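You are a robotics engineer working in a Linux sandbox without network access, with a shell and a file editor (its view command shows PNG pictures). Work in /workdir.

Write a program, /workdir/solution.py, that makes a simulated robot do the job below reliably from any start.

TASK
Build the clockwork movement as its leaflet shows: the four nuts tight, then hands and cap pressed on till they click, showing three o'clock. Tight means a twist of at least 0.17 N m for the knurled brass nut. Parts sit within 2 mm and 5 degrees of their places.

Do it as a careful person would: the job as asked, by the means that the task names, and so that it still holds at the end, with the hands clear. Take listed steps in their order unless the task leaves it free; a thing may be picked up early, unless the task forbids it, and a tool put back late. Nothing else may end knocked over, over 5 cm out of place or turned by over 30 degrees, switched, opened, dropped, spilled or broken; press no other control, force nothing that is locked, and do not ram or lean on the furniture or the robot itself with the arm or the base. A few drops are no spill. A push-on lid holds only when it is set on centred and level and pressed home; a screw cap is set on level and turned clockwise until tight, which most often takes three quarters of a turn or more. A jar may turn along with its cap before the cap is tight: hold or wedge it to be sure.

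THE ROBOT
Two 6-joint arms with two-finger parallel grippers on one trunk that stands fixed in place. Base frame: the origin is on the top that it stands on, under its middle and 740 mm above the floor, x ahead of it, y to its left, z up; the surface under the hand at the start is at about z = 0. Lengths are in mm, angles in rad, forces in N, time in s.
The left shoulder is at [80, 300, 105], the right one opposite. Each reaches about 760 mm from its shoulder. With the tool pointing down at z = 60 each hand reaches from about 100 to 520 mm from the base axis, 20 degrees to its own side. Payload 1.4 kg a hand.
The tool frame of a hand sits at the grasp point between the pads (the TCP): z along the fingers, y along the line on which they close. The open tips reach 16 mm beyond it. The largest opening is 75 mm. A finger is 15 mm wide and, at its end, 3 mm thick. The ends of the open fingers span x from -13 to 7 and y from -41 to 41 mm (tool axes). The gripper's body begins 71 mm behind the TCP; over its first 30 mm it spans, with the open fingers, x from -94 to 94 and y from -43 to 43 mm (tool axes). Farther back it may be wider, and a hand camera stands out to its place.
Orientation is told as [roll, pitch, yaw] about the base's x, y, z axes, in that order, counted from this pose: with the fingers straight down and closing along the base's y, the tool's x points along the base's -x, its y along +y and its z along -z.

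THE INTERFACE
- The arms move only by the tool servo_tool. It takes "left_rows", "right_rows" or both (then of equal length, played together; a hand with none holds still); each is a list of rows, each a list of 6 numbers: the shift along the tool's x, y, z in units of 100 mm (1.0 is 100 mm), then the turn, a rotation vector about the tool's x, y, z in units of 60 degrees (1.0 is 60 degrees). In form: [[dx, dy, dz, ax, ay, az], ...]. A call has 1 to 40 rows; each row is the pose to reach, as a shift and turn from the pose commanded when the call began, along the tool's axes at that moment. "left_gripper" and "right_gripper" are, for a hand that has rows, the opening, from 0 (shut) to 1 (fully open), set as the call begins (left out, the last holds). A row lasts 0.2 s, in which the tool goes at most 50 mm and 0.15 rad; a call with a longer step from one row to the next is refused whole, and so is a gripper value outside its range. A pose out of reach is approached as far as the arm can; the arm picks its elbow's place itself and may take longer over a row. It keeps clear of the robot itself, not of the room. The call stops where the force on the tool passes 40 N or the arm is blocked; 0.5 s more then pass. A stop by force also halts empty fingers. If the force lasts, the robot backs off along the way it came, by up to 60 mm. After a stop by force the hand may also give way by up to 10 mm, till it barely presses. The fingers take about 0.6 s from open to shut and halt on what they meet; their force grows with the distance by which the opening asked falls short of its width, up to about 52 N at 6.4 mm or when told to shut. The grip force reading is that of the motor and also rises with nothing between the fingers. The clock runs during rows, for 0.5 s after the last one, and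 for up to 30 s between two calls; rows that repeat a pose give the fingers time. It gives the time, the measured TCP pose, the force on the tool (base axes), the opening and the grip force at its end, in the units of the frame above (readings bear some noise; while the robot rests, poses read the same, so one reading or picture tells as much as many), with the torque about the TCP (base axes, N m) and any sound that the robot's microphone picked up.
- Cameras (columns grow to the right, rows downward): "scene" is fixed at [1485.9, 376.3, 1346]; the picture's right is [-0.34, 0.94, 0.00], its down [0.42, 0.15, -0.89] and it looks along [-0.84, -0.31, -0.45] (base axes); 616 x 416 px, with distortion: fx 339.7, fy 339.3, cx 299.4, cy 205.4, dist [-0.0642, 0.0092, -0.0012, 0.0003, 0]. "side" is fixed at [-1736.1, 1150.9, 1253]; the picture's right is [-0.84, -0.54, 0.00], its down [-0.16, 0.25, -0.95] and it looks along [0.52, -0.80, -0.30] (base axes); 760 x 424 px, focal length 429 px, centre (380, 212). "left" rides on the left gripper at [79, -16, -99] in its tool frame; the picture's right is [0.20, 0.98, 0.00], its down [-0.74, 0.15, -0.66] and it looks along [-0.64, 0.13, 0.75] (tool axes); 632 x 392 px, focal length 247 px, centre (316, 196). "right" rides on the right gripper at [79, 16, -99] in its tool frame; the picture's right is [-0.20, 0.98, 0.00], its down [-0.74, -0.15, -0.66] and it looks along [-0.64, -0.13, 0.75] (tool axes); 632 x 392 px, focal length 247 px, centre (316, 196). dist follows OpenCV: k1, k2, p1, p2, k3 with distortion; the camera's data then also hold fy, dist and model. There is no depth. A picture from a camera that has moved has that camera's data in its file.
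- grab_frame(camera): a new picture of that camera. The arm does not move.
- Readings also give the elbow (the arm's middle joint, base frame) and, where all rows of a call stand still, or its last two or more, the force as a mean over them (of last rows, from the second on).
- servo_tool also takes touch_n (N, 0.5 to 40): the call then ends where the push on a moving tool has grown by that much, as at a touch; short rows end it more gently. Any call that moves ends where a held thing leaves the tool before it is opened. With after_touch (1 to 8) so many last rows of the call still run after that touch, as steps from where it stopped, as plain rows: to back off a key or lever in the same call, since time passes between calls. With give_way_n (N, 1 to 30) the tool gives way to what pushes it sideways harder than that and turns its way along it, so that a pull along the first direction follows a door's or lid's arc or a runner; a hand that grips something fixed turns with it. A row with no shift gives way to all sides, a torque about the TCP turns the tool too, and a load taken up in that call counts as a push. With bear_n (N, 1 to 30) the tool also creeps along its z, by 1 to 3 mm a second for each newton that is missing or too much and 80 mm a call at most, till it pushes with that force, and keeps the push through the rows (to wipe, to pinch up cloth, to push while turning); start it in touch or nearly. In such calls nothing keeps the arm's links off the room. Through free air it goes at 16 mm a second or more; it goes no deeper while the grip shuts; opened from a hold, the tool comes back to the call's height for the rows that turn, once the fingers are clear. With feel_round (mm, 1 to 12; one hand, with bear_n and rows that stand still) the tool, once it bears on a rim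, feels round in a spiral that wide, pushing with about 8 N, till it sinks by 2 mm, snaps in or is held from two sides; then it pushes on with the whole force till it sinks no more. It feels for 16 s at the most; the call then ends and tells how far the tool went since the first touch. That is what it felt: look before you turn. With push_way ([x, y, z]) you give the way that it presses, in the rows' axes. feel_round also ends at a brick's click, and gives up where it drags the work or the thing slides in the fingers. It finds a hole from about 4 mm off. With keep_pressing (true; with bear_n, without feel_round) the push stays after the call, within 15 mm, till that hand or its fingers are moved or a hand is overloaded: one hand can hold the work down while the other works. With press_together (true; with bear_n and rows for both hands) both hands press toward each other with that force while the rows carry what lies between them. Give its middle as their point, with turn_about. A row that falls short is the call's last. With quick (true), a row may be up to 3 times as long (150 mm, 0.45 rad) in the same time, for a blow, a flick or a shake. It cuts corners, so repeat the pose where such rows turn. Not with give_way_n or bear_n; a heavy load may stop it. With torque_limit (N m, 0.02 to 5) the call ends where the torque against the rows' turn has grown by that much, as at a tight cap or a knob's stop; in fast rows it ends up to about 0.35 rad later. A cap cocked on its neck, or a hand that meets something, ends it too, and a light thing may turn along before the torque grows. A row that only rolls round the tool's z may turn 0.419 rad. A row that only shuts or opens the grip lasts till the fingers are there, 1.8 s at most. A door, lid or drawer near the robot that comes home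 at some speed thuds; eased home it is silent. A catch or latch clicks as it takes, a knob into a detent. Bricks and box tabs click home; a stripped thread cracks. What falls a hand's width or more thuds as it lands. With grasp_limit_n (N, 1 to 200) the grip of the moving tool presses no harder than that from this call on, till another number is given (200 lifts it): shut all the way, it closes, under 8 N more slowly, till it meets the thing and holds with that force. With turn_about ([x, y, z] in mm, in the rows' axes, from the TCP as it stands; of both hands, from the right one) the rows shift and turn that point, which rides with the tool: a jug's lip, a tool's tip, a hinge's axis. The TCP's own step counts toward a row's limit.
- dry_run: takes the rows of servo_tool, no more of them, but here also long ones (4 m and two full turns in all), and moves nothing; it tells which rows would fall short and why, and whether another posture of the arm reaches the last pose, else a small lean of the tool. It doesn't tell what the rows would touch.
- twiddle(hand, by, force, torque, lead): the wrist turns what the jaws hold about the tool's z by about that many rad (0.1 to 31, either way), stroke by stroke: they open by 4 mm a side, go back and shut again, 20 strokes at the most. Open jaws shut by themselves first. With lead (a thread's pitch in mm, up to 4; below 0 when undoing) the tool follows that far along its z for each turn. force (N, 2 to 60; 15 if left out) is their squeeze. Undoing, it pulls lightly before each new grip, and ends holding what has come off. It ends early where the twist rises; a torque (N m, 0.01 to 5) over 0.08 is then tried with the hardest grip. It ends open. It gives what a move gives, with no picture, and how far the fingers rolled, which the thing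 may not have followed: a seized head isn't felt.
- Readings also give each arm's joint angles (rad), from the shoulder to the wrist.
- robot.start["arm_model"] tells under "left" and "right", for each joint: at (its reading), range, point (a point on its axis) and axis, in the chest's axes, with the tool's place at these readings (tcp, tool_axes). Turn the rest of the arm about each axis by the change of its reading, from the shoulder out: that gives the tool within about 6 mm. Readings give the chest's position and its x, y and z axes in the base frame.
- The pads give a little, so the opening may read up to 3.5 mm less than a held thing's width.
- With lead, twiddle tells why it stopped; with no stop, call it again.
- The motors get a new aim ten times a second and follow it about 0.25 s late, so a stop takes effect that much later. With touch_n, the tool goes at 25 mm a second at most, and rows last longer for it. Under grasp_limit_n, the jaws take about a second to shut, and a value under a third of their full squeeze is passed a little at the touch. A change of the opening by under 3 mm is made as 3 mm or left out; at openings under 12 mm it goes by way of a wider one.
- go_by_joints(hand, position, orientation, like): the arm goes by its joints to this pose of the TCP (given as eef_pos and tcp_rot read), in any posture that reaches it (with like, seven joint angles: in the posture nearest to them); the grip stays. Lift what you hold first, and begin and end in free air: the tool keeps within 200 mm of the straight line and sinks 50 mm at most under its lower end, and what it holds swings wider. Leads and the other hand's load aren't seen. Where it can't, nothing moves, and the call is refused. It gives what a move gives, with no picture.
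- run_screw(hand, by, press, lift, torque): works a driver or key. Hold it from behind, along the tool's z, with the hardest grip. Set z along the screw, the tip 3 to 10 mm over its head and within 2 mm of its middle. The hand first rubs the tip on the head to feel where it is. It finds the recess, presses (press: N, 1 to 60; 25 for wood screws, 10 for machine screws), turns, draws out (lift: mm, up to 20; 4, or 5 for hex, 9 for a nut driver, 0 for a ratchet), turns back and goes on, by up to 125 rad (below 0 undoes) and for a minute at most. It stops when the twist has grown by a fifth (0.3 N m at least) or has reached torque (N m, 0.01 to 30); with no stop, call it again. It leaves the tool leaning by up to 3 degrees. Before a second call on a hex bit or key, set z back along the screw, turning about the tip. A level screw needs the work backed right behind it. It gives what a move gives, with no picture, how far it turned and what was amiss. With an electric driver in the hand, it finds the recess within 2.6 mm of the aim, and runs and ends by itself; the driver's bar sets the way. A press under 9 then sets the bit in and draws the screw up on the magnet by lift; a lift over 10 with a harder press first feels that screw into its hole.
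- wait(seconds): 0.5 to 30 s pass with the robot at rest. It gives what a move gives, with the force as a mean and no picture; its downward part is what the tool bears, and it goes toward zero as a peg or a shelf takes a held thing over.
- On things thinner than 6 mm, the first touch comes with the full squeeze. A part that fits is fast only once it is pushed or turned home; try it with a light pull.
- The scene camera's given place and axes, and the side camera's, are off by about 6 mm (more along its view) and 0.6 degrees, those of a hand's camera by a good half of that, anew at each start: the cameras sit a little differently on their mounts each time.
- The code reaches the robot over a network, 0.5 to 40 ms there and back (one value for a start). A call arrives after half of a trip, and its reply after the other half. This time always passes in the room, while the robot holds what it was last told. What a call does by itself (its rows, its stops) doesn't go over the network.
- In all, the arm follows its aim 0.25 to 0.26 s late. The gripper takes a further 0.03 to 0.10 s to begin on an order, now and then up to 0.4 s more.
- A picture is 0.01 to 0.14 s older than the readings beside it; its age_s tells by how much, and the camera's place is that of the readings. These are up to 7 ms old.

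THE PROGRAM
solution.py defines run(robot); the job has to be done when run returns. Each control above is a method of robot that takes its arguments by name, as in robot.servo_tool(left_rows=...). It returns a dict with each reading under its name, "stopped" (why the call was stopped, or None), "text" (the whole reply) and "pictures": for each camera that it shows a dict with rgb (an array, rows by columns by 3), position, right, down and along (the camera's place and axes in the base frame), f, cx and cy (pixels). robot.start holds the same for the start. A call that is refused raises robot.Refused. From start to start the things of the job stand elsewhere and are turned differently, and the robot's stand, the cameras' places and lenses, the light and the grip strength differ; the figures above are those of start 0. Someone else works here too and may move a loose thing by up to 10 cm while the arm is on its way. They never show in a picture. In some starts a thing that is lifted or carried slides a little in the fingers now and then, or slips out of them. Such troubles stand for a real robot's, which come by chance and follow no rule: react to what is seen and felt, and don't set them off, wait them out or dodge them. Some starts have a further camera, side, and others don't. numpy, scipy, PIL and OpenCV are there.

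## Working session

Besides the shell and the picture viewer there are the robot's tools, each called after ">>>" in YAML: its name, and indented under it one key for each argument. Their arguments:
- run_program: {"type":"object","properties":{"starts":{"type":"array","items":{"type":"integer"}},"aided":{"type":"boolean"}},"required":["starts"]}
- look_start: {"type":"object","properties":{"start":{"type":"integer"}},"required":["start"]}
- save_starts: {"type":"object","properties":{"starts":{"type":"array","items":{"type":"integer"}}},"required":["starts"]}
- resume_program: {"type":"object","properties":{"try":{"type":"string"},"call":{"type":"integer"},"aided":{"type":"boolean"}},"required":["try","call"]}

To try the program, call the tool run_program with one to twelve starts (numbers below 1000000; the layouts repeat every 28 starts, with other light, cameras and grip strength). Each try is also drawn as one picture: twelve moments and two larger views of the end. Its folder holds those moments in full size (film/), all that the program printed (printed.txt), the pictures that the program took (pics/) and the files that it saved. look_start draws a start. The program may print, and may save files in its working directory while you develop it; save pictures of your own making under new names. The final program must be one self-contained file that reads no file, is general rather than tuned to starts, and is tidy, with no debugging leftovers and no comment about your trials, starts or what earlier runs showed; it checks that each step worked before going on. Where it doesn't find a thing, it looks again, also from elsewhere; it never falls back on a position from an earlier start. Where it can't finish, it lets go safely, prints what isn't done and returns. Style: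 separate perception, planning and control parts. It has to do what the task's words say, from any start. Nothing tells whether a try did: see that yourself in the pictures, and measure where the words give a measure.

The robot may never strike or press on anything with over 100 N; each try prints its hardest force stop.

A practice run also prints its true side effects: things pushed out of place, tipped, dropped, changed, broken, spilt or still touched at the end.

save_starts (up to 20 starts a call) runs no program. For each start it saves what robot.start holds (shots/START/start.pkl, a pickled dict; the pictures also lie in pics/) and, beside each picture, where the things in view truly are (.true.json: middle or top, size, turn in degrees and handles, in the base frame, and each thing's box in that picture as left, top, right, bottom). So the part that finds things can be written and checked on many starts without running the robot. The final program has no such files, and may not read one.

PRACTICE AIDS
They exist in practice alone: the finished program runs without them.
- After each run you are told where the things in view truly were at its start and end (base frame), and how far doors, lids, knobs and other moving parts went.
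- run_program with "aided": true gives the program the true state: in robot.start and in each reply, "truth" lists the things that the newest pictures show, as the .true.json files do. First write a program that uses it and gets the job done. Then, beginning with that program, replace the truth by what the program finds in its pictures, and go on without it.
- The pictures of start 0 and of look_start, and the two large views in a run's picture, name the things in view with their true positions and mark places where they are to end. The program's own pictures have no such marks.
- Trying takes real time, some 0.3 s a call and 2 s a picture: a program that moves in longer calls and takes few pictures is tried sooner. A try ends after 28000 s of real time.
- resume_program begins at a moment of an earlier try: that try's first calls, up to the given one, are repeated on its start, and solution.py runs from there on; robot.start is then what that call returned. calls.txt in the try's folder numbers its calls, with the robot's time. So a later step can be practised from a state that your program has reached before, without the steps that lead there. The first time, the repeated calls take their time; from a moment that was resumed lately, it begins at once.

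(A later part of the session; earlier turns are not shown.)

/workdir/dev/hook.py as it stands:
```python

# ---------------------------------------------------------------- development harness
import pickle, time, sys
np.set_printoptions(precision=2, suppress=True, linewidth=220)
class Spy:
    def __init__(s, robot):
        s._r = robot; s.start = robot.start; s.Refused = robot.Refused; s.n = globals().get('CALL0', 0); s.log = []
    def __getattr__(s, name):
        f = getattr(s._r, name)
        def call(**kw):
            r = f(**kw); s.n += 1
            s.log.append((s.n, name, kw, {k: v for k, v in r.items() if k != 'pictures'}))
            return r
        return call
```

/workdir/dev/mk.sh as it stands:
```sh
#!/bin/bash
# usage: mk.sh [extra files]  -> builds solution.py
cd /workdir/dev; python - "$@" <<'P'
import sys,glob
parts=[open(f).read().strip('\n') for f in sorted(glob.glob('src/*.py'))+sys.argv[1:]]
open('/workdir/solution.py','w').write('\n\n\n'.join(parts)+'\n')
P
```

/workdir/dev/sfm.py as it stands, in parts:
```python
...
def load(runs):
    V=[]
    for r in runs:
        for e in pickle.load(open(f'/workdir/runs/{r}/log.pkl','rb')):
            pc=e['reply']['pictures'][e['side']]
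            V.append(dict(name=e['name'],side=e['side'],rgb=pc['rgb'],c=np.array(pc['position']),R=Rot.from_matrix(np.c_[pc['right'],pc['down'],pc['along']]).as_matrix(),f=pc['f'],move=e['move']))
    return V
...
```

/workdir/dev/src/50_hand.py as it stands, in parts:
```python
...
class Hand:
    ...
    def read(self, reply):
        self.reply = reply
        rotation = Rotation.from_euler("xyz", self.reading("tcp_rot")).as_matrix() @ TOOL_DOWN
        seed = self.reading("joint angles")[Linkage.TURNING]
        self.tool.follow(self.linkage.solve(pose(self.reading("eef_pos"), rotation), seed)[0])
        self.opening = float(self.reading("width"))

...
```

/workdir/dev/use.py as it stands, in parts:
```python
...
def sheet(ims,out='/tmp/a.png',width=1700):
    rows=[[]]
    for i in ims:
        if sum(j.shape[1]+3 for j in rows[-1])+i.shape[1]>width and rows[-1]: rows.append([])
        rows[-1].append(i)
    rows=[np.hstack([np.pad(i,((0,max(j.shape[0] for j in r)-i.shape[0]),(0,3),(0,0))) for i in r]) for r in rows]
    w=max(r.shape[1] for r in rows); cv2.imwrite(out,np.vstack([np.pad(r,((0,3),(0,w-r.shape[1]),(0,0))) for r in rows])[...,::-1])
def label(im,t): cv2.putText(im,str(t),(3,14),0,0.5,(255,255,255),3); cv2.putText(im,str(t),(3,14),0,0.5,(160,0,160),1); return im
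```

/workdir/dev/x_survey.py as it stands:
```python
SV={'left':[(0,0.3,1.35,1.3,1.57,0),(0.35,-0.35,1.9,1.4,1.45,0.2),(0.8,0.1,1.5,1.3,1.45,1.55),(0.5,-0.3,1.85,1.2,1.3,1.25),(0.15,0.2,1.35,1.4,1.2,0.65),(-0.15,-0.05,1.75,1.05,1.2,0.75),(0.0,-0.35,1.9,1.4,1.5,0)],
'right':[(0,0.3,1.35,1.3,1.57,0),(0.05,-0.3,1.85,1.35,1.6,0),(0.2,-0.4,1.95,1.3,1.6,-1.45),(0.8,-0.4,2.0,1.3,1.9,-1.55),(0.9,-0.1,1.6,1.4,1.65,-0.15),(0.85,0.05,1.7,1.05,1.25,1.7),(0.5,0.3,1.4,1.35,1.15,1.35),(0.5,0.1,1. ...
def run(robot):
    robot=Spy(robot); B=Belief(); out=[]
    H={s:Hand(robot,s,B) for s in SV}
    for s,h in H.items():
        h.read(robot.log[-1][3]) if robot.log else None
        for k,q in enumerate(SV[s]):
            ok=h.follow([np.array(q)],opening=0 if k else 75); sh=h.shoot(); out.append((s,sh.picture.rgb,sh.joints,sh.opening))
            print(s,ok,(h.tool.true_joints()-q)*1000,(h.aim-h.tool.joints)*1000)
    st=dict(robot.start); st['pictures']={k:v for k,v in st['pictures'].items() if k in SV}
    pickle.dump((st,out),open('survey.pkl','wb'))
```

```bash
cd /workdir/dev/src; cat 35_world.py 50_hand.py; cat ../use.py
```

```text
# =============================================================================
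# Perception: one estimate of the arms' errors and the parts' poses (a Kalman filter)
# =============================================================================

def transport(origin, point):
    """Turns a twist about one point into the same twist about another."""
    matrix = np.eye(6)
    matrix[:3, 3:] = -skew(point - origin)
    return matrix


def axes_of(frame):
    return np.kron(np.eye(2), frame[:3, :3])


class Belief:
    """The joint covariance of all that is estimated; each owner has a slice of it."""

    def __init__(self):
        self.covariance = np.zeros((0, 0))
        self.owners = []

    def enrol(self, owner, covariance):
        size = len(self.covariance)
        owner.slot = slice(size, size + len(covariance))
        self.covariance = np.pad(self.covariance, (0, len(covariance)))
        self.covariance[owner.slot, owner.slot] = covariance
        self.owners.append(owner)

    def blank(self):
        return np.zeros((6, len(self.covariance)))

    def doubt(self, slopes):
        return slopes @ self.covariance @ slopes.T

    def redefine(self, slot, slopes, noise):
        """The errors in a slot become this mix of the present errors, plus noise."""
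        rows, own = slopes @ self.covariance, self.doubt(slopes) + noise
        self.covariance[slot], self.covariance[:, slot] = rows, rows.T
        self.covariance[slot, slot] = own

    def loosen(self, owner, noise):
        self.covariance[owner.slot, owner.slot] += noise

    def learn(self, slopes, information, pull):
        """Takes in a measured twist, given as its information and information * twist."""
        reach = self.covariance @ slopes.T
        gain = reach @ np.linalg.inv(np.eye(6) + information @ slopes @ reach)
        change = gain @ pull
        self.covariance -= gain @ information @ reach.T
        self.covariance = (self.covariance + self.covariance.T) / 2
        for owner in self.owners:
            owner.correct(change[owner.slot])


class Tool:
    """Where a tool truly is. Each joint has an offset, sags under load and wanders."""

    OFFSET = np.full(6, 0.03)
    SAG = np.radians([0, 0.04, 0.06, 0.4, 0.75, 0.3])
    SAG_DOUBT = np.radians([0.001, 0.04, 0.04, 0.25, 0.4, 0.5])
    WANDER = np.array([1.6, 1.2, 1.4, 2.0, 2.0, 2.5]) * 1e-3
    parent = None

    def __init__(self, belief, linkage):
        self.belief, self.linkage = belief, linkage
        self.errors = np.r_[np.zeros(6), self.SAG, np.zeros(6)]
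        self.joints = linkage.at.copy()
        self.loads = linkage.loads(self.joints)
        belief.enrol(self, np.diag(np.r_[self.OFFSET, self.SAG_DOUBT, self.WANDER] ** 2))

    def correct(self, change):
        self.errors += change

    def deviation(self, loads):
        return self.errors[:6] + self.errors[6:12] * loads + self.errors[12:]

    def follow(self, joints):
        """Takes a new reading; the wander is forgotten with the way that was gone."""
        kept = np.exp(-0.02 - np.linalg.norm(joints - self.joints) / 0.6)
        self.joints, self.loads = joints, self.linkage.loads(joints)
        slot, slopes = slice(self.slot.stop - 6, self.slot.stop), self.belief.blank()
        slopes[:, slot] = kept * np.eye(6)
        self.errors[12:] *= kept
        self.belief.redefine(slot, slopes, np.diag((1 - kept ** 2) * self.WANDER ** 2))

    def true_joints(self):
        return self.joints + self.deviation(self.loads)

    def as_read(self, true_joints):
        return true_joints - self.deviation(self.linkage.loads(true_joints))

    @property
    def frame(self):
        return self.linkage.tool_at(self.true_joints())

    def slopes(self):
        motion, slopes = self.linkage.motion(self.true_joints())[1], self.belief.blank()
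        slopes[:, self.slot] = np.c_[motion, motion * self.loads, motion]
        return slopes


class Body:
    """A part or a camera: on the table (no parent), on a tool or on another part."""

    def __init__(self, belief, kind, local, covariance, parent=None):
        self.belief, self.kind, self.local, self.parent = belief, kind, local, parent
        self.sightings = 0
        belief.enrol(self, covariance)

    def correct(self, change):
        self.local = nudged(self.local, change)

    @property
    def frame(self):
        return self.parent.frame @ self.local if self.parent else self.local

    def slopes(self):
        if self.parent is None:
            slopes = self.belief.blank()
            slopes[:, self.slot] = np.eye(6)
            return slopes
        base = self.parent.frame
        slopes = transport(base[:3, 3], (base @ self.local)[:3, 3]) @ self.parent.slopes()
        slopes[:, self.slot] += axes_of(base)
        return slopes

    def hand_over(self, parent, noise):
        """From now on it moves with another parent; the noise is in the room's axes."""
        frame, slopes, axes = self.frame, self.slopes(), np.eye(6)
        if parent:
            slopes, axes = relative_slopes(self, parent), axes_of(parent.frame).T
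        self.parent, self.local = parent, inverse(parent.frame) @ frame if parent else frame
        self.belief.redefine(self.slot, axes @ slopes, axes @ noise @ axes.T)

    def reset(self, parent, local, covariance):
        self.parent, self.local = parent, local
        self.belief.redefine(self.slot, self.belief.blank(), covariance)

    def loosen(self, noise):
        axes = axes_of(self.parent.frame).T if self.parent else np.eye(6)
        self.belief.loosen(self, axes @ noise @ axes.T)


def relative_slopes(body, other):
    """How the errors move a body as seen from another."""
    return body.slopes() - transport(other.frame[:3, 3], body.frame[:3, 3]) @ other.slopes()
# =============================================================================
# Control: one arm with its gripper and camera
# =============================================================================

@dataclass
class Shot:
    hand: "Hand"
    picture: Picture
    joints: np.ndarray
    opening: float


class Hand:
    """Moves a tool to true poses. Its aims are kept as joints, in the readings' terms."""

    SLACK = np.array([2.0, 4.0, 4.5, 1.5, 1.5, 2.5]) * 1e-3   # friction's dead band

    def __init__(self, robot, side, belief):
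        self.robot, self.side = robot, side
        self.linkage = Linkage(robot.start, side)
        self.tool = Tool(belief, self.linkage)
        self.read(robot.start)
        self.aim = self.tool.joints.copy()
        self.slack = np.zeros(6)
        self.held = None
        data = robot.start["pictures"][side]
        camera = pose(data["position"], Rotation.from_matrix(
            np.c_[data["right"], data["down"], data["along"]]).as_matrix())
        mount = inverse(self.linkage.tool_at(self.tool.joints)) @ camera
        self.camera = Body(belief, None, mount, spread(3.2, 0.004), self.tool)

    def reading(self, name):
        return np.array(self.reply[f"{self.side}_{name}"])

    def read(self, reply):
        self.reply = reply
        rotation = Rotation.from_euler("xyz", self.reading("tcp_rot")).as_matrix() @ TOOL_DOWN
        seed = self.reading("joint angles")[Linkage.TURNING]
        self.tool.follow(self.linkage.solve(pose(self.reading("eef_pos"), rotation), seed)[0])
        self.opening = float(self.reading("width"))

    def shoot(self):
        data = self.robot.grab_frame(camera=self.side)["pictures"][self.side]
        return Shot(self, Picture(data), self.tool.joints, self.opening)

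    def play(self, aims, opening=None, **options):
        """Sends rows of aims. Tells whether they ran to their end."""
        if opening is not None:
            options[f"{self.side}_gripper"] = float(np.clip(opening / FULL_OPENING, 0, 1))
        for first in range(0, len(aims), 40):
            batch = np.array(aims[first:first + 40])
            steps = inverse(self.linkage.tool_at(self.aim)) @ self.linkage.tool_at(batch)
            rows = [np.r_[step[:3, 3] / 100, rotvec(step[:3, :3]) * 3 / np.pi].tolist()
                    for step in steps]
            before = self.aim - self.tool.joints
            self.read(self.robot.servo_tool(**{f"{self.side}_rows": rows}, **options))
            if self.reply["stopped"] or any("out of reach" in key for key in self.reply):
                self.forget_aim()
                return False
            self.aim = batch[-1]
            self.slack = np.clip(self.slack + self.aim - self.tool.joints - before,
                                 -self.SLACK, self.SLACK)
        return True

    def forget_aim(self):
        self.aim, self.slack = self.tool.joints.copy(), np.zeros(6)

    def aims_for(self, postures):
        """Aims that bring the joints through these true postures in spite of friction."""
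        last, slack, aims = self.tool.joints, self.slack, []
        bias = self.aim - last - slack
        for posture in postures:
            wanted = self.tool.as_read(posture)
            share = np.clip((wanted - last) / 1.2e-3, -1, 1)
            slack = slack + np.abs(share) ** 2 * (np.sign(share) * self.SLACK - slack)
            kept = np.exp(-np.abs(wanted - self.tool.joints).max() / 0.3)
            aims.append(wanted + slack + kept * bias)
            last = wanted
        return aims

    def follow(self, postures, speed=30.0, **options):
        """Goes through true postures, easing in and out; speed is in mm a row."""
        corners = np.array([self.tool.true_joints(), *postures])
        fine = np.concatenate([np.linspace(a, b, 12, endpoint=False)
                               for a, b in zip(corners, corners[1:])] + [corners[-1:]])
        tools = self.linkage.tool_at(fine)
        shifts = np.linalg.norm(np.diff(tools[:, :3, 3], axis=0), axis=1)
        turns = np.linalg.norm(np.diff(tools[:, :3, :3], axis=0), axis=(1, 2)) / np.sqrt(2)
        way = np.r_[0, np.cumsum(np.maximum(shifts / speed, turns / min(0.11, speed / 150)))]
        count = int(np.ceil(1.2 * way[-1])) + 1
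        share = np.arange(1, count + 1) / count
        marks = (share - 0.2 * np.sin(2 * np.pi * share) / (2 * np.pi)) * way[-1]
        aims = self.aims_for(np.transpose([np.interp(marks, way, joint) for joint in fine.T]))
        return self.play(aims + aims[-1:], **options)

    def line_to(self, target, speed=12.0, **options):
        """Moves the tool straight to a true pose."""
        start = self.tool.frame
        twist = twist_between(start, target)
        count = 1 + int(max(np.linalg.norm(twist[:3]) / 15, np.linalg.norm(twist[3:]) / 0.1))
        poses = [nudged(start, twist * k / count) for k in range(1, count + 1)]
        return self.follow(self.linkage.solve(poses, self.tool.true_joints())[0], speed, **options)

    def grip(self, opening, rows=3, **options):
        return self.play([self.aim] * rows, opening, **options)
import glob,pickle,sys,json
for _f in sorted(glob.glob('/workdir/dev/src/*.py')): exec(compile(open(_f).read(),_f,'exec'),globals())
np.set_printoptions(precision=2,suppress=True,linewidth=200)
def overlay(pic,outlines,scale=3,pad=15,box=None,rot=True):
    px=np.concatenate([o.pixels for o in outlines]) if outlines else np.zeros((0,2))
    if box is None:
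        if len(px)==0: box=(0,0,632,392)
        else: box=(max(0,int(px[:,0].min())-pad),max(0,int(px[:,1].min())-pad),min(632,int(px[:,0].max())+pad),min(392,int(px[:,1].max())+pad))
    x0,y0,x1,y1=box
    if scale>20: scale=scale/max(x1-x0,y1-y0)
    im=cv2.resize(pic.rgb[y0:y1,x0:x1],None,fx=scale,fy=scale,interpolation=cv2.INTER_CUBIC)
    for k,o in enumerate(outlines):
        for p,n in zip(o.pixels,o.normals):
            c=(p-[x0,y0]+0.5)*scale-0.5; t=np.array([-n[1],n[0]])*1.5
            cv2.line(im,tuple(np.rint((c-t)*8).astype(int).tolist()),tuple(np.rint((c+t)*8).astype(int).tolist()),[(0,255,255),(255,0,255),(0,255,0),(255,0,0)][k%4],1,cv2.LINE_AA,3)
    return im[::-1,::-1].copy() if rot else im
def sheet(ims,out='/tmp/a.png',width=1700):
    rows=[[]]
    for i in ims:
        if sum(j.shape[1]+3 for j in rows[-1])+i.shape[1]>width and rows[-1]: rows.append([])
        rows[-1].append(i)
    rows=[np.hstack([np.pad(i,((0,max(j.shape[0] for j in r)-i.shape[0]),(0,3),(0,0))) for i in r]) for r in rows]
    w=max(r.shape[1] for r in rows); cv2.imwrite(out,np.vstack([np.pad(r,((0,3),(0,w-r.shape[1]),(0,0))) for r in rows])[...,::-1])
def label(im,t): cv2.putText(im,str(t),(3,14),0,0.5,(255,255,255),3); cv2.putText(im,str(t),(3,14),0,0.5,(160,0,160),1); return im
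```

```bash
cd /workdir/dev; python - <<'P'
s=open('x_survey.py').read()
s=s.replace("        h.read(robot.log[-1][3]) if robot.log else None\n","")
open('x_survey.py','w').write(s)
P
./mk.sh hook.py x_survey.py; rm -rf ../runs/008_*
```

```text
(no output)
```

>>> run_program:
  starts: [0,1,6,8,12,15,19,23]
  aided: true

```text
start 0: the program ran to its end; ended at 42 s after 30 calls; force stops 0; side effects: none; picture: runs/009_start0/film.png
truly, at the start (base frame, mm): clock back plate middle [326.0, 107.0, 59.0], turned -92.0 degrees; great wheel middle [206.0, 297.0, 37.0], turned -84.0 degrees; minute wheel middle [298.0, 354.0, 37.0], turned -84.0 degrees; small wheel middle [307.0, 261.0, 37.0], turned -84.0 degrees; escape wheel middle [383.0, 361.0, 37.0], turned -84.0 degrees; blue steel anchor middle [392.0, 271.0, 37.0], turned -84.0 degrees; clock front plate middle [394.0, -245.0, 21.0], turned -98.0 degrees; clock dial middle [394.0, -79.0, 6.0], turned -78.0 degrees; plate rest middle [394.0, -245.0, 7.0], turned -98.0 degrees; peg board middle [291.0, 306.0, 15.0], turned -84.0 degrees; wick pin middle [411.0, 487.0, 66.0], turned -90.0 degrees; wick pin block middle [410.0, 510.0, 20.0], turned 0.0 degrees; wick pin middle [412.0, 535.0, 66.0], turned -90.0 degrees; wooden wick bridge middle [260.0, 490.0, 9.0], turned -4.0 degrees; clockwork leaflet middle [574.0, 95.0, 133.0], turned -90.0 degrees; candle mould foot middle [265.0, 635.0, 13.0], turned -90.0 degrees
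truly, at the end (base frame, mm): clock back plate middle [326.0, 107.0, 59.0], turned -92.0 degrees; great wheel middle [206.0, 297.0, 37.0], turned -84.0 degrees; minute wheel middle [298.0, 354.0, 37.0], turned -84.0 degrees; small wheel middle [307.0, 261.0, 37.0], turned -84.0 degrees; escape wheel middle [383.0, 361.0, 37.0], turned -84.0 degrees; blue steel anchor middle [392.0, 271.0, 37.0], turned -84.0 degrees; clock front plate middle [394.0, -245.0, 21.0], turned -98.0 degrees; clock dial middle [394.0, -79.0, 6.0], turned -78.0 degrees; long minute hand middle [223.0, -12.0, 4.0], turned -90.0 degrees; domed brass cap middle [277.0, -90.0, 6.0], turned -65.0 degrees; peg board middle [291.0, 306.0, 15.0], turned -84.0 degrees; wooden wick bridge middle [260.0, 490.0, 9.0], turned -4.0 degrees; plate rest middle [394.0, -245.0, 7.0], turned -98.0 degrees; wick pin middle [411.0, 487.0, 66.0], turned -90.0 degrees; wick pin middle [412.0, 535.0, 66.0], turned -90.0 degrees; wick pin block middle [410.0, 510.0, 20.0], turned 0.0 degrees
left True [ 0.52  1.75  1.94  4.18 -1.51 -1.43] [-2.52 -5.77  2.56 -5.66  3.01 -1.07]
left True [ 4.54  4.86 -8.04  4.22  4.6   5.75] [-2.6  -9.05 12.54 -3.13 -5.93 -3.25]
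left True [-1.   -3.43  1.66  0.94 -1.04 -3.77] [ 3.    7.33 -6.06 -2.36 -0.48  6.24]
left True [  1.23  12.44 -12.63   8.08   0.3    1.26] [ -2.96 -15.49  16.71 -10.59  -2.3   -2.76]
left True [-5.33  0.25  1.77 -4.68  1.93 -3.66] [ 3.2   2.18 -4.62  5.08 -3.7   1.11]
left True [-3.64  6.25 -8.26  9.86 -0.46 -2.24] [  1.96 -10.72  12.72 -10.38  -1.6    4.66]
left True [ 0.76  0.7  -0.79  0.88 -4.45  5.56] [ 1.34 -5.26  5.97 -0.05  5.84 -7.89]
right True [0.38 3.73 0.97 5.32 0.75 0.27] [-2.38 -7.74  3.52 -6.82  0.75 -2.77]
right True [-3.03 -0.24  1.48  0.04 -4.05 -2.02] [ 4.98 -4.28  3.02  0.81  5.57 -0.52]
right True [ 0.12  1.11 -1.1   4.09  0.9  -0.36] [ 1.9  -5.15  5.6  -5.53  0.59 -2.13]
right True [ 2.65 -4.19  4.2  -4.18 -1.99 -1.87] [-0.24  2.02  0.46  2.27  3.76 -0.64]
right True [ 1.47  4.81 -6.84  3.6   1.05  2.25] [ 0.55 -0.82  2.34 -2.01 -2.53  0.25]
right True [2.19 1.37 1.11 2.12 0.61 1.5 ] [-4.19  2.62  3.4  -3.53 -2.09  0.99]
right True [ 0.43  3.95 -6.82  2.24  0.91 -2.19] [-3.11 -0.37  2.67 -1.26 -2.7  -0.42]
right True [-0.89 -0.97  5.74  0.02 -0.72  3.02] [-0.12 -3.1  -1.2   0.22  2.22 -5.54]

start 1: the program ran to its end; ended at 42 s after 30 calls; force stops 0; side effects: none; picture: runs/009_start1/film.png
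truly, at the start (base frame, mm): clock back plate middle [269.0, 108.0, 59.0], turned -86.0 degrees; great wheel middle [204.0, 340.0, 37.0], turned -92.0 degrees; minute wheel middle [303.0, 384.0, 37.0], turned -92.0 degrees; small wheel middle [300.0, 290.0, 37.0], turned -92.0 degrees; escape wheel middle [389.0, 379.0, 37.0], turned -92.0 degrees; blue steel anchor middle [385.0, 289.0, 37.0], turned -92.0 degrees; clock front plate middle [367.0, -256.0, 21.0], turned -104.0 degrees; clock dial middle [375.0, -74.0, 6.0], turned -91.0 degrees; plate rest middle [367.0, -256.0, 7.0], turned -104.0 degrees; peg board middle [289.0, 337.0, 15.0], turned -92.0 degrees; wick pin middle [411.0, 487.0, 66.0], turned -90.0 degrees; wick pin block middle [410.0, 510.0, 20.0], turned 0.0 degrees; wick pin middle [412.0, 535.0, 66.0], turned -90.0 degrees; wooden wick bridge middle [260.0, 490.0, 9.0], turned -4.0 degrees; clockwork leaflet middle [574.0, 95.0, 133.0], turned -90.0 degrees; candle mould foot middle [265.0, 635.0, 13.0], turned -90.0 degrees
truly, at the end (base frame, mm): clock back plate middle [269.0, 108.0, 59.0], turned -86.0 degrees; great wheel middle [204.0, 340.0, 37.0], turned -92.0 degrees; minute wheel middle [303.0, 384.0, 37.0], turned -92.0 degrees; small wheel middle [300.0, 290.0, 37.0], turned -92.0 degrees; escape wheel middle [389.0, 379.0, 37.0], turned -92.0 degrees; blue steel anchor middle [385.0, 289.0, 37.0], turned -92.0 degrees; clock front plate middle [367.0, -256.0, 21.0], turned -104.0 degrees; clock dial middle [375.0, -74.0, 6.0], turned -91.0 degrees; short hour hand middle [269.0, -117.0, 5.0], turned -67.0 degrees; domed brass cap middle [226.0, -76.0, 6.0], turned -106.0 degrees; peg board middle [289.0, 337.0, 15.0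], turned -92.0 degrees; wooden wick bridge middle [260.0, 490.0, 9.0], turned -4.0 degrees; plate rest middle [367.0, -256.0, 7.0], turned -104.0 degrees; wick pin middle [411.0, 487.0, 66.0], turned -90.0 degrees; wick pin middle [412.0, 535.0, 66.0], turned -90.0 degrees; wick pin block middle [410.0, 510.0, 20.0], turned 0.0 degrees
left True [ 0.79  3.3   5.47  0.2   0.52 -1.24] [-2.79 -7.31 -0.97 -1.69  0.97 -1.26]
left True [ 1.51 -1.68  3.72 -2.29  5.36  2.57] [ 0.4  -2.71  0.79  3.85 -6.88 -0.07]
left True [-1.57 -0.82  1.33  0.74 -0.89 -3.69] [ 3.56  4.76 -5.82 -2.11 -0.64  6.17]
left True [-0.59 -2.42  4.94  1.85  0.14 -4.83] [-0.99 -1.4  -0.79 -3.47 -2.2   3.29]
left True [ 2.66 -1.91  1.64 -6.6   5.93  0.74] [-4.52  5.99 -6.31  8.   -7.74 -2.75]
left True [-0.67  2.7   3.56  2.06 -2.37 -5.1 ] [-2.   -6.17  0.46 -1.82 -0.76  7.52]
left True [-5.03  4.09 -2.2   1.8  -6.59 -5.14] [ 6.82 -8.25  6.55 -0.3   7.94  3.05]
right True [-0.21 -0.86  7.65 -1.75  0.69 -0.33] [-1.79 -3.17 -3.14  0.31  0.8   2.83]
right True [ 1.67 -0.05  0.22 -2.68 -2.31  4.44] [ 0.33 -3.96  4.29  4.3   3.84 -1.91]
right True [ 1.88  2.17 -0.48  4.39  1.24  1.35] [ 0.12 -6.17  4.98 -5.83  0.23 -3.84]
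right True [-1.54 -4.43  1.92 -1.4  -1.71 -1.06] [ 3.54  0.11  2.66 -0.56  3.44 -1.6 ]
right True [-4.54  3.42 -1.51  0.89  2.12 -2.74] [ 6.55  0.56 -2.99  0.65 -3.65  5.24]
right True [ 1.49  0.97 -1.65  9.66  8.46 -3.46] [ -3.48   3.01   6.16 -11.12  -9.98   5.96]
right True [ 0.59 -2.14  0.7  -6.08  5.15  2.42] [-3.05  5.81 -4.67  4.79 -9.28 -3.88]
right True [-1.16  4.31 -0.48  2.86 -0.19  3.79] [-0.46 -8.24  4.97 -1.21  1.44 -6.35]

start 6: the program ran to its end; ended at 42 s after 30 calls; force stops 0; side effects: none; picture: runs/009_start6/film.png
truly, at the start (base frame, mm): clock back plate middle [309.0, 106.0, 59.0], turned -84.0 degrees; great wheel middle [213.0, 342.0, 37.0], turned -86.0 degrees; minute wheel middle [306.0, 395.0, 37.0], turned -86.0 degrees; small wheel middle [312.0, 301.0, 37.0], turned -86.0 degrees; escape wheel middle [392.0, 399.0, 37.0], turned -86.0 degrees; blue steel anchor middle [397.0, 309.0, 37.0], turned -86.0 degrees; clock front plate middle [430.0, -269.0, 21.0], turned -84.0 degrees; clock dial middle [386.0, -75.0, 6.0], turned -80.0 degrees; plate rest middle [430.0, -269.0, 7.0], turned -84.0 degrees; peg board middle [297.0, 348.0, 15.0], turned -86.0 degrees; wick pin middle [411.0, 487.0, 66.0], turned -90.0 degrees; wick pin block middle [410.0, 510.0, 20.0], turned 0.0 degrees; wick pin middle [412.0, 535.0, 66.0], turned -90.0 degrees; wooden wick bridge middle [260.0, 490.0, 9.0], turned -4.0 degrees; clockwork leaflet middle [574.0, 95.0, 133.0], turned -90.0 degrees; candle mould foot middle [265.0, 635.0, 13.0], turned -90.0 degrees
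truly, at the end (base frame, mm): clock back plate middle [309.0, 106.0, 59.0], turned -84.0 degrees; great wheel middle [213.0, 342.0, 37.0], turned -86.0 degrees; minute wheel middle [306.0, 395.0, 37.0], turned -86.0 degrees; small wheel middle [312.0, 301.0, 37.0], turned -86.0 degrees; escape wheel middle [392.0, 399.0, 37.0], turned -86.0 degrees; blue steel anchor middle [397.0, 309.0, 37.0], turned -86.0 degrees; clock front plate middle [430.0, -269.0, 21.0], turned -84.0 degrees; clock dial middle [386.0, -75.0, 6.0], turned -80.0 degrees; knurled brass nut middle [261.0, -240.0, 7.0], turned -66.0 degrees; long minute hand middle [230.0, -9.0, 4.0], turned -84.0 degrees; peg board middle [297.0, 348.0, 15.0], turned -86.0 degrees; wooden wick bridge middle [260.0, 490.0, 9.0], turned -4.0 degrees; wick pin middle [411.0, 487.0, 66.0], turned -90.0 degrees; plate rest middle [430.0, -269.0, 7.0], turned -84.0 degrees; wick pin middle [412.0, 535.0, 66.0], turned -90.0 degrees; wick pin block middle [410.0, 510.0, 20.0], turned 0.0 degrees
left True [ 0.36  0.28  6.08  3.47 -0.68  2.33] [-2.36 -4.3  -1.58 -4.97  2.2  -4.83]
left True [ 0.79 -4.32  6.68 -4.77  3.35 -0.08] [ 1.16  0.26 -2.17  5.97 -4.78  2.31]
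left True [ -2.37   3.99 -12.03  11.31   0.74  -6.12] [  4.36   0.     7.52 -12.69  -2.26   8.6 ]
left True [ 6.99 -2.17  4.27 -4.54  5.9   7.33] [-8.37 -1.92  1.03  0.26 -8.28 -8.25]
left True [-0.56 -3.4   5.37 -4.19  1.49 -0.51] [-2.28  7.32 -9.46  5.65 -3.87 -2.77]
left True [-5.16  2.6  -3.02 10.26 -1.18 -8.28] [  2.01  -5.71   6.18 -10.65   0.56   9.35]
left True [-1.52 -5.74  1.09 -1.27 -4.02  2.32] [ 3.52  1.57  3.56  2.14  5.49 -4.25]
right True [ 0.17  4.65 -1.27  3.57  1.16  2.09] [-2.17 -8.66  5.77 -5.04  0.34 -4.59]
right True [  1.14   8.36 -12.65   9.5   -1.46   0.15] [  0.84 -12.96  17.31  -8.45   2.97  -2.94]
right True [ 0.33 -1.27  3.15 -2.8   1.61 -0.26] [ 1.67 -2.81  1.47  1.36 -0.13 -2.23]
right True [ 3.17  2.13  6.35 -5.54  4.09  4.29] [-1.19  0.96 -1.03  7.06 -2.46 -7.06]
right True [ 2.44 -1.08  5.69 -5.69  4.74  2.32] [ -0.44   5.04 -10.15   7.35  -6.28   0.15]
right True [ 0.04 -1.42  4.41 -2.55  6.52 -3.12] [-2.04  5.4   0.1   1.18 -8.06  5.59]
right True [ 1.34 -4.59  4.03 -4.44  1.86 -1.79] [-3.39  8.98 -9.88  6.92 -5.38  0.22]
right True [-0.39  5.94 -4.72  5.32  0.35 -0.73] [-1.66 -9.75  9.03 -3.6   0.94 -1.68]

start 8: the program ran to its end; ended at 42 s after 30 calls; force stops 0; side effects: none; picture: runs/009_start8/film.png
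truly, at the start (base frame, mm): clock back plate middle [331.0, 100.0, 59.0], turned -90.0 degrees; great wheel middle [238.0, 297.0, 37.0], turned -87.0 degrees; minute wheel middle [332.0, 350.0, 37.0], turned -87.0 degrees; small wheel middle [337.0, 256.0, 37.0], turned -87.0 degrees; escape wheel middle [418.0, 352.0, 37.0], turned -87.0 degrees; blue steel anchor middle [422.0, 262.0, 37.0], turned -87.0 degrees; clock front plate middle [336.0, -269.0, 21.0], turned -77.0 degrees; clock dial middle [396.0, -93.0, 6.0], turned -82.0 degrees; knurled brass nut middle [109.0, -14.0, 7.0], turned -77.0 degrees; knurled brass nut middle [183.0, -99.0, 7.0], turned -111.0 degrees; knurled brass nut middle [130.0, -138.0, 7.0], turned -72.0 degrees; knurled brass nut middle [179.0, -178.0, 7.0], turned -66.0 degrees; short hour hand middle [225.0, -105.0, 5.0], turned -84.0 degrees; long minute hand middle [238.0, -30.0, 4.0], turned -87.0 degrees; domed brass cap middle [196.0, 49.0, 6.0], turned -92.0 degrees; peg board middle [322.0, 302.0, 15.0], turned -87.0 degrees
truly, at the end (base frame, mm): clock back plate middle [331.0, 100.0, 59.0], turned -90.0 degrees; great wheel middle [238.0, 297.0, 37.0], turned -87.0 degrees; minute wheel middle [332.0, 350.0, 37.0], turned -87.0 degrees; small wheel middle [337.0, 256.0, 37.0], turned -87.0 degrees; escape wheel middle [418.0, 352.0, 37.0], turned -87.0 degrees; blue steel anchor middle [422.0, 262.0, 37.0], turned -87.0 degrees; clock front plate middle [336.0, -269.0, 21.0], turned -77.0 degrees; clock dial middle [396.0, -93.0, 6.0], turned -82.0 degrees; knurled brass nut middle [109.0, -14.0, 7.0], turned -77.0 degrees; knurled brass nut middle [183.0, -99.0, 7.0], turned -111.0 degrees; knurled brass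 nut middle [130.0, -138.0, 7.0], turned -72.0 degrees; knurled brass nut middle [179.0, -178.0, 7.0], turned -66.0 degrees; short hour hand middle [225.0, -105.0, 5.0], turned -84.0 degrees; long minute hand middle [238.0, -30.0, 4.0], turned -87.0 degrees; domed brass cap middle [196.0, 49.0, 6.0], turned -92.0 degrees; peg board middle [322.0, 302.0, 15.0], turned -87.0 degrees
left True [ 1.57  2.23  4.36  3.22  0.78 -0.44] [-3.57 -6.24  0.14 -4.71  0.71 -2.06]
left True [-1.93  8.65 -6.66 -1.85  4.58 -1.78] [  3.75 -12.87  11.16   3.06  -6.11   4.28]
left True [-0.01  3.29 -4.64  0.53 -1.88 -3.57] [ 2.03  0.61  0.22 -1.88  0.37  6.06]
left True [ 5.42  2.36  2.58 -2.76  3.38  2.9 ] [-6.96 -7.24  3.17  1.25 -5.18 -4.48]
left True [-1.82  3.83 -3.78 -1.5   1.96  3.4 ] [-0.84 -0.28 -0.08  3.09 -3.93 -6.19]
left True [ 1.56  0.94  5.58  2.93 -0.51 -3.09] [-4.3  -5.83  0.07 -4.   -1.13  4.62]
left True [ 1.54  1.65  1.67 -5.22 -3.2   1.37] [ 0.22 -5.92  3.21  6.6   4.52 -3.7 ]
right True [-3.43  7.76 -3.65  8.72 -0.15 -5.34] [  1.43 -11.75   8.14 -10.25   1.63   2.84]
right True [-1.8   3.47 -0.15  1.88 -3.78  2.17] [ 3.8  -8.49  5.13 -1.52  5.34  0.37]
right True [-3.2  -1.86  3.57 -3.96 -0.45 -1.14] [ 5.21 -2.21  0.97  2.57  1.96 -1.33]
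right True [ 2.98  3.07 -0.82  4.43 -2.44  0.31] [-0.55  0.1   5.81 -2.76  4.38 -2.76]
right True [ 0.01 -0.95  0.15 -1.38  0.19 -3.83] [ 2.01  4.89 -4.61  2.99 -1.68  6.34]
right True [-1.91  1.61 -5.06  9.21  2.6  -5.58] [ -0.09   2.38   9.57 -10.65  -4.09   8.07]
right True [-4.86 -1.35  3.84 -3.52 -3.39 -3.27] [ 3.31  5.61 -6.74  2.26  1.13  2.49]
right True [-0.4  -1.54  5.18 -0.97 -2.68  6.02] [ 2.41 -2.43 -0.75  2.57  4.24 -8.35]

start 12: the program ran to its end; ended at 42 s after 30 calls; force stops 0; side effects: none; picture: runs/009_start12/film.png
truly, at the start (base frame, mm): clock back plate middle [378.0, 61.0, 59.0], turned -92.0 degrees; great wheel middle [217.0, 302.0, 37.0], turned -102.0 degrees; minute wheel middle [322.0, 329.0, 37.0], turned -102.0 degrees; small wheel middle [303.0, 237.0, 37.0], turned -102.0 degrees; escape wheel middle [406.0, 310.0, 37.0], turned -102.0 degrees; blue steel anchor middle [387.0, 221.0, 37.0], turned -102.0 degrees; clock front plate middle [448.0, -302.0, 21.0], turned -91.0 degrees; clock dial middle [439.0, -116.0, 6.0], turned -85.0 degrees; plate rest middle [448.0, -302.0, 7.0], turned -91.0 degrees; peg board middle [301.0, 285.0, 15.0], turned -102.0 degrees; wick pin middle [461.0, 437.0, 66.0], turned -90.0 degrees; wooden wick bridge middle [310.0, 440.0, 9.0], turned -4.0 degrees; wick pin block middle [460.0, 460.0, 20.0], turned 0.0 degrees; wick pin middle [462.0, 485.0, 66.0], turned -90.0 degrees; candle mould foot middle [315.0, 585.0, 13.0], turned -90.0 degrees; clockwork leaflet middle [624.0, 45.0, 133.0], turned -90.0 degrees
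truly, at the end (base frame, mm): clock back plate middle [378.0, 61.0, 59.0], turned -92.0 degrees; great wheel middle [217.0, 302.0, 37.0], turned -102.0 degrees; minute wheel middle [322.0, 329.0, 37.0], turned -102.0 degrees; small wheel middle [303.0, 237.0, 37.0], turned -102.0 degrees; escape wheel middle [406.0, 310.0, 37.0], turned -102.0 degrees; blue steel anchor middle [387.0, 221.0, 37.0], turned -102.0 degrees; clock front plate middle [448.0, -302.0, 21.0], turned -91.0 degrees; clock dial middle [439.0, -116.0, 6.0], turned -85.0 degrees; knurled brass nut middle [262.0, -143.0, 7.0], turned -63.0 degrees; knurled brass nut middle [317.0, -261.0, 7.0], turned -63.0 degrees; short hour hand middle [340.0, -155.0, 5.0], turned -84.0 degrees; peg board middle [301.0, 285.0, 15.0], turned -102.0 degrees; wooden wick bridge middle [310.0, 440.0, 9.0], turned -4.0 degrees; wick pin middle [461.0, 437.0, 66.0], turned -90.0 degrees; wick pin middle [462.0, 485.0, 66.0], turned -90.0 degrees; wick pin block middle [460.0, 460.0, 20.0], turned 0.0 degrees
left True [ 0.06  0.57  8.6   0.62 -1.72  2.05] [-2.06 -4.6  -4.1  -2.12  3.25 -4.55]
left True [-3.07 -1.35  1.54 -0.76  0.45 -2.78] [ 5.06 -2.73  2.96  2.26 -1.75  5.04]
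left True [ 3.01  2.65 -4.74  3.63  0.39  0.73] [-0.98  1.33  0.25 -5.01 -1.87  1.78]
left True [ 3.7   1.98 -1.41  2.1   1.8   3.93] [-5.43 -6.13  5.91 -4.44 -3.38 -5.78]
left True [-1.8  -2.45  3.12 -5.39  1.96  0.26] [-0.66  6.14 -7.42  6.57 -3.7  -3.21]
left True [-1.67 -1.46  4.32  6.84 -3.41 -1.  ] [-1.04 -2.   -0.6  -6.98  1.38  2.61]
left True [-4.82 -3.31  2.86 -4.13 -2.12 -2.87] [ 6.6  -0.55  1.41  5.3   3.62  0.38]
right True [ 0.56  0.58  5.61  1.68 -1.02  0.54] [-2.56 -4.6  -1.11 -3.15  2.53 -3.04]
right True [ 1.58  0.17  3.23 -5.25  0.01 -2.29] [ 0.34 -4.25  1.28  6.63  1.62 -0.28]
right True [-0.75 -0.86  4.87 -2.23 -0.2   1.33] [ 2.74 -3.15 -0.36  0.85  1.31 -3.82]
right True [-0.38 -5.24  5.19 -3.93 -1.54 -0.77] [ 2.48  2.96 -0.67  4.31  3.17 -1.88]
right True [-0.37  1.79 -1.72 -1.98  3.88 -5.25] [ 2.37  2.2  -2.77  3.62 -5.43  7.75]
right True [-1.61 -3.99 10.16 -2.86  1.07 -3.88] [-0.39  7.96 -5.65  1.44 -2.57  6.37]
right True [ 1.08  2.07 -1.13 -3.44  1.46  1.9 ] [-2.85  3.16 -3.71  5.95 -4.16 -2.78]
right True [-4.76  5.83  4.33  1.6  -1.67 -2.71] [ 2.73 -9.68  0.13  0.03  3.06  0.19]

start 15: the program ran to its end; ended at 42 s after 30 calls; force stops 0; side effects: none; picture: runs/009_start15/film.png
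truly, at the start (base frame, mm): clock back plate middle [332.0, 114.0, 59.0], turned -92.0 degrees; great wheel middle [269.0, 309.0, 37.0], turned -89.0 degrees; minute wheel middle [365.0, 358.0, 37.0], turned -89.0 degrees; small wheel middle [367.0, 264.0, 37.0], turned -89.0 degrees; escape wheel middle [451.0, 357.0, 37.0], turned -89.0 degrees; blue steel anchor middle [452.0, 267.0, 37.0], turned -89.0 degrees; clock front plate middle [456.0, -257.0, 21.0], turned -87.0 degrees; clock dial middle [431.0, -77.0, 6.0], turned -82.0 degrees; knurled brass nut middle [244.0, -91.0, 7.0], turned -126.0 degrees; peg board middle [354.0, 310.0, 15.0], turned -89.0 degrees; plate rest middle [456.0, -257.0, 7.0], turned -87.0 degrees; wick pin middle [461.0, 487.0, 66.0], turned -90.0 degrees; wooden wick bridge middle [310.0, 490.0, 9.0], turned -4.0 degrees; wick pin block middle [460.0, 510.0, 20.0], turned 0.0 degrees; wick pin middle [462.0, 535.0, 66.0], turned -90.0 degrees; clockwork leaflet middle [624.0, 95.0, 133.0], turned -90.0 degrees
truly, at the end (base frame, mm): clock back plate middle [332.0, 114.0, 59.0], turned -92.0 degrees; great wheel middle [269.0, 309.0, 37.0], turned -89.0 degrees; minute wheel middle [365.0, 358.0, 37.0], turned -89.0 degrees; small wheel middle [367.0, 264.0, 37.0], turned -89.0 degrees; escape wheel middle [451.0, 357.0, 37.0], turned -89.0 degrees; blue steel anchor middle [452.0, 267.0, 37.0], turned -89.0 degrees; clock front plate middle [456.0, -257.0, 21.0], turned -87.0 degrees; clock dial middle [431.0, -77.0, 6.0], turned -82.0 degrees; knurled brass nut middle [244.0, -91.0, 7.0], turned -126.0 degrees; knurled brass nut middle [250.0, -162.0, 7.0], turned -81.0 degrees; long minute hand middle [264.0, -30.0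, 4.0], turned -92.0 degrees; peg board middle [354.0, 310.0, 15.0], turned -89.0 degrees; wooden wick bridge middle [310.0, 490.0, 9.0], turned -4.0 degrees; plate rest middle [456.0, -257.0, 7.0], turned -87.0 degrees; wick pin middle [461.0, 487.0, 66.0], turned -90.0 degrees; wick pin middle [462.0, 535.0, 66.0], turned -90.0 degrees
left True [ 2.44 11.22 -4.67  5.46  0.09  6.37] [ -4.44 -15.19   9.16  -6.98   1.43  -8.88]
left True [-11.71   5.78  -1.72  -2.95   3.2   -8.42] [ 13.44 -11.     6.75   3.9   -4.75  10.21]
left True [-1.92  0.25  0.88  5.76 -1.99 -9.45] [ 4.04  3.6  -5.33 -7.2   0.5  12.02]
left True [ 2.55 -2.19  1.13  4.14  2.22  0.19] [-2.94 -1.93  3.15 -7.08 -3.98 -0.18]
left True [ 2.12 -1.86  0.03 -2.77  3.12  2.06] [-4.24  5.78 -4.64  3.65 -4.95 -4.26]
left True [ 2.27  4.75 -3.04  7.76  2.54 -1.17] [-4.86 -8.27  7.32 -8.68 -4.93  3.2 ]
left True [-0.58 -2.72 -1.91 -0.27 -0.65  4.26] [ 2.35 -1.65  6.65  1.3   1.9  -6.7 ]
right True [-2.05  2.51 -4.08  8.57 -3.58 -2.02] [  0.05  -6.53   8.57 -10.03   5.1   -0.49]
right True [-1.87  2.78 -0.34 -4.16 -7.11 -2.74] [ 3.87 -7.11  5.4   4.6   9.14  3.11]
right True [ 3.67  0.15 -0.21  2.24  2.53  7.17] [-1.66 -4.18  4.75 -3.65 -1.01 -9.65]
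right True [-0.18 -9.58  3.14 -5.2  -7.43 -2.41] [ 2.23  8.03  1.94  3.62  9.04 -1.03]
right True [ 1.75 -7.22  9.61 -1.91  2.44 -4.22] [  0.25  11.2  -14.07   3.52  -3.92   6.7 ]
right True [ 0.33  4.83 -6.07  7.42  2.24 -6.3 ] [-2.33 -0.8  10.56 -8.86 -3.73  8.8 ]
right True [ 3.04  3.97 -6.23 -0.12  6.33  0.88] [-5.14  1.02  3.63 -0.54 -8.59 -1.45]
right True [-3.15 -4.9   7.01  0.86 -5.32  3.46] [ 1.04  0.97 -2.29  0.62  6.64 -5.95]

start 19: the program ran to its end; ended at 43 s after 30 calls; force stops 0; side effects: none; picture: runs/009_start19/film.png
truly, at the start (base frame, mm): clock back plate middle [326.0, 59.0, 59.0], turned -94.0 degrees; great wheel middle [261.0, 266.0, 37.0], turned -91.0 degrees; minute wheel middle [359.0, 312.0, 37.0], turned -91.0 degrees; small wheel middle [358.0, 218.0, 37.0], turned -91.0 degrees; escape wheel middle [445.0, 309.0, 37.0], turned -91.0 degrees; blue steel anchor middle [443.0, 219.0, 37.0], turned -91.0 degrees; clock front plate middle [405.0, -310.0, 21.0], turned -65.0 degrees; clock dial middle [444.0, -129.0, 6.0], turned -78.0 degrees; plate rest middle [405.0, -310.0, 7.0], turned -65.0 degrees; peg board middle [346.0, 265.0, 15.0], turned -91.0 degrees; wick pin middle [461.0, 437.0, 66.0], turned -90.0 degrees; wooden wick bridge middle [310.0, 440.0, 9.0], turned -4.0 degrees; wick pin block middle [460.0, 460.0, 20.0], turned 0.0 degrees; wick pin middle [462.0, 485.0, 66.0], turned -90.0 degrees; candle mould foot middle [315.0, 585.0, 13.0], turned -90.0 degrees; clockwork leaflet middle [624.0, 45.0, 133.0], turned -90.0 degrees
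truly, at the end (base frame, mm): clock back plate middle [326.0, 59.0, 59.0], turned -94.0 degrees; great wheel middle [261.0, 266.0, 37.0], turned -91.0 degrees; minute wheel middle [359.0, 312.0, 37.0], turned -91.0 degrees; small wheel middle [358.0, 218.0, 37.0], turned -91.0 degrees; escape wheel middle [445.0, 309.0, 37.0], turned -91.0 degrees; blue steel anchor middle [443.0, 219.0, 37.0], turned -91.0 degrees; clock front plate middle [405.0, -310.0, 21.0], turned -65.0 degrees; clock dial middle [444.0, -129.0, 6.0], turned -78.0 degrees; short hour hand middle [326.0, -155.0, 5.0], turned -99.0 degrees; long minute hand middle [244.0, -96.0, 4.0], turned -92.0 degrees; peg board middle [346.0, 265.0, 15.0], turned -91.0 degrees; wooden wick bridge middle [310.0, 440.0, 9.0], turned -4.0 degrees; wick pin middle [461.0, 437.0, 66.0], turned -90.0 degrees; wick pin middle [462.0, 485.0, 66.0], turned -90.0 degrees; plate rest middle [405.0, -310.0, 7.0], turned -65.0 degrees; wick pin block middle [460.0, 460.0, 20.0], turned 0.0 degrees
left True [ 4.14  5.8  -0.92 -1.8   2.    5.93] [-6.14 -9.79  5.43  0.38 -0.49 -8.43]
left True [-7.25  0.29 -2.91  2.35  0.13 -4.05] [ 8.78 -4.95  7.52 -0.77 -1.64  5.87]
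left True [-3.16 -0.21 -1.87  3.45 -1.22 -5.27] [ 5.23  4.12 -2.59 -4.85 -0.25  7.78]
left True [  0.44   6.08 -12.75  11.66   2.79  -0.55] [ -0.64 -10.04  17.75 -13.99  -4.32  -0.56]
left True [-5.58 -3.54 10.99 -7.15  2.39 -4.25] [  3.76   6.69 -13.68   7.05  -4.27   2.  ]
left True [-1.65  2.36 -5.17  7.95 -0.92 -4.6 ] [ 0.13 -5.63  7.16 -7.88 -1.31  7.62]
left True [ 2.82  4.65 -6.53  0.73 -5.21  6.47] [-0.67 -8.77 11.25  0.33  6.56 -8.56]
right True [ 0.98  1.83  2.87  2.08 -1.08  5.83] [-2.98 -5.85  1.63 -3.54  2.61 -8.33]
right True [ 1.5   4.37  0.68 -8.99 -0.66 -4.34] [ 0.36 -8.6   3.84 10.35  2.3   1.05]
right True [2.32 0.21 1.4  0.43 2.37 3.65] [-0.33 -4.25  3.11 -1.79 -1.01 -6.14]
right True [-7.26 -3.06  5.94 -8.87 -5.14 -6.29] [ 9.13  2.76 -1.42  7.53  6.72  3.32]
right True [ 2.45  6.41 -7.4   0.53 11.38  0.22] [ -0.38  -2.4    2.9    1.12 -12.93   2.31]
right True [-1.53 -2.03  2.74  3.04  4.65  0.71] [-0.46  6.    1.78 -4.44 -6.19  1.77]
right True [ 2.23 -0.65 -0.84 -6.13 -2.03  2.74] [-3.76  5.25 -3.64  6.9  -1.81 -5.02]
right True [-1.21 -2.35  7.68  2.65 -1.    1.89] [-0.85 -1.62 -3.19 -0.94  2.42 -4.49]

start 23: the program ran to its end; ended at 42 s after 30 calls; force stops 0; side effects: none; picture: runs/009_start23/film.png
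truly, at the start (base frame, mm): clock back plate middle [384.0, 70.0, 59.0], turned -89.0 degrees; great wheel middle [201.0, 271.0, 37.0], turned -91.0 degrees; minute wheel middle [299.0, 316.0, 37.0], turned -91.0 degrees; small wheel middle [297.0, 222.0, 37.0], turned -91.0 degrees; escape wheel middle [385.0, 312.0, 37.0], turned -91.0 degrees; blue steel anchor middle [382.0, 222.0, 37.0], turned -91.0 degrees; clock front plate middle [432.0, -300.0, 21.0], turned -86.0 degrees; clock dial middle [444.0, -130.0, 6.0], turned -81.0 degrees; plate rest middle [432.0, -300.0, 7.0], turned -86.0 degrees; wick pin middle [461.0, 437.0, 66.0], turned -90.0 degrees; peg board middle [286.0, 269.0, 15.0], turned -91.0 degrees; wooden wick bridge middle [310.0, 440.0, 9.0], turned -4.0 degrees; wick pin block middle [460.0, 460.0, 20.0], turned 0.0 degrees; wick pin middle [462.0, 485.0, 66.0], turned -90.0 degrees; candle mould foot middle [315.0, 585.0, 13.0], turned -90.0 degrees; clockwork leaflet middle [624.0, 45.0, 133.0], turned -90.0 degrees
truly, at the end (base frame, mm): clock back plate middle [384.0, 70.0, 59.0], turned -89.0 degrees; great wheel middle [201.0, 271.0, 37.0], turned -91.0 degrees; minute wheel middle [299.0, 316.0, 37.0], turned -91.0 degrees; small wheel middle [297.0, 222.0, 37.0], turned -91.0 degrees; escape wheel middle [385.0, 312.0, 37.0], turned -91.0 degrees; blue steel anchor middle [382.0, 222.0, 37.0], turned -91.0 degrees; clock front plate middle [432.0, -300.0, 21.0], turned -86.0 degrees; clock dial middle [444.0, -130.0, 6.0], turned -81.0 degrees; knurled brass nut middle [257.0, -225.0, 7.0], turned -114.0 degrees; short hour hand middle [293.0, -152.0, 5.0], turned -100.0 degrees; long minute hand middle [304.0, -86.0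, 4.0], turned -95.0 degrees; domed brass cap middle [289.0, -48.0, 6.0], turned -116.0 degrees; peg board middle [286.0, 269.0, 15.0], turned -91.0 degrees; wooden wick bridge middle [310.0, 440.0, 9.0], turned -4.0 degrees; wick pin middle [461.0, 437.0, 66.0], turned -90.0 degrees; wick pin middle [462.0, 485.0, 66.0], turned -90.0 degrees
left True [-2.01  2.34  2.47  6.97 -2.65  3.02] [ 0.01 -6.36  2.03 -8.48  4.19 -5.52]
left True [-10.27   3.69  -2.68  -1.28  -0.11  -4.9 ] [12.27 -7.95  7.18  2.05 -1.09  7.04]
left True [ 1.29 -3.8   4.56 -4.26 -1.66  2.21] [ 0.82  7.72 -9.02  2.93  0.19  0.31]
left True [-2.24 -2.38  3.76  3.88  2.09 -2.01] [ 1.   -0.64 -0.47 -4.95 -3.48  0.25]
left True [ 0.31  0.34 -1.05 -4.42  2.08  1.49] [-1.92  4.1  -4.05  5.61 -3.83 -3.63]
left True [-0.76  2.05 -4.95 11.05 -0.9  -3.32] [ -1.22  -5.18   8.26 -11.45  -1.19   5.52]
left True [-3.81  4.42 -2.5  -0.6  -5.98 -1.84] [ 5.82 -8.5   7.31  1.33  7.34 -0.43]
right True [-1.81  4.71  0.77  2.28 -1.54 -1.73] [-0.19 -8.71  3.73 -3.75  3.04 -0.77]
right True [ 3.05 -8.58  8.11 -7.38  0.83  1.12] [-1.05  3.9  -3.59  8.75  0.88 -1.15]
right True [ 2.05 -1.32  1.83  1.36  2.06  5.67] [-0.05 -2.69  2.67 -2.73 -1.75 -8.15]
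right True [ 0.96 -3.57  1.67 -0.41 -0.12  1.71] [ 1.04  1.79  2.84 -1.15  1.57 -4.96]
right True [ 0.69 -2.31  0.96  2.02  5.16  2.56] [ 1.31  6.28 -5.46 -0.44 -6.7  -0.11]
right True [-0.27  3.6  -1.38  5.46 -1.14  2.58] [-1.73  0.41  5.89 -6.91 -0.34 -0.09]
right True [ 4.57 -0.78 -1.61 -1.67  0.79  1.21] [-6.57  5.47 -2.44  1.65 -2.83 -4.54]
right True [-2.38  3.19  1.37  1.84 -2.52  1.96] [ 0.21 -7.11  3.18 -0.3   4.01 -4.57]
```

```bash
cd /workdir/dev; cat > t1.py <<'P'
from use import *
st,out=pickle.load(open('../runs/009_start%s/survey.pkl'%sys.argv[1],'rb'))
ims=[st['pictures'][s]['rgb'] for s in ('left','right')]+[o[1] for o in out]
sheet([label(cv2.resize(i[::-1,::-1,:3].copy(),None,fx=.66,fy=.66,interpolation=cv2.INTER_AREA),k) for k,i in enumerate(ims)])
P
python t1.py 15; ls ../runs/009_start15 ../runs/009_start15/pics | head -40
```

```text
../runs/009_start15:
calls.txt
film
film.png
pics
printed.txt
solution.py
survey.pkl

../runs/009_start15/pics:
000_left.json
000_left.png
000_right.json
000_right.png
000_scene.json
000_scene.png
000_side.json
000_side.png
002_left.json
002_left.png
004_left.json
004_left.png
007_left.json
007_left.png
009_left.json
009_left.png
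011_left.json
011_left.png
014_left.json
014_left.png
016_left.json
016_left.png
018_right.json
018_right.png
021_right.json
021_right.png
023_right.json
023_right.png
026_right.json
026_right.png
```

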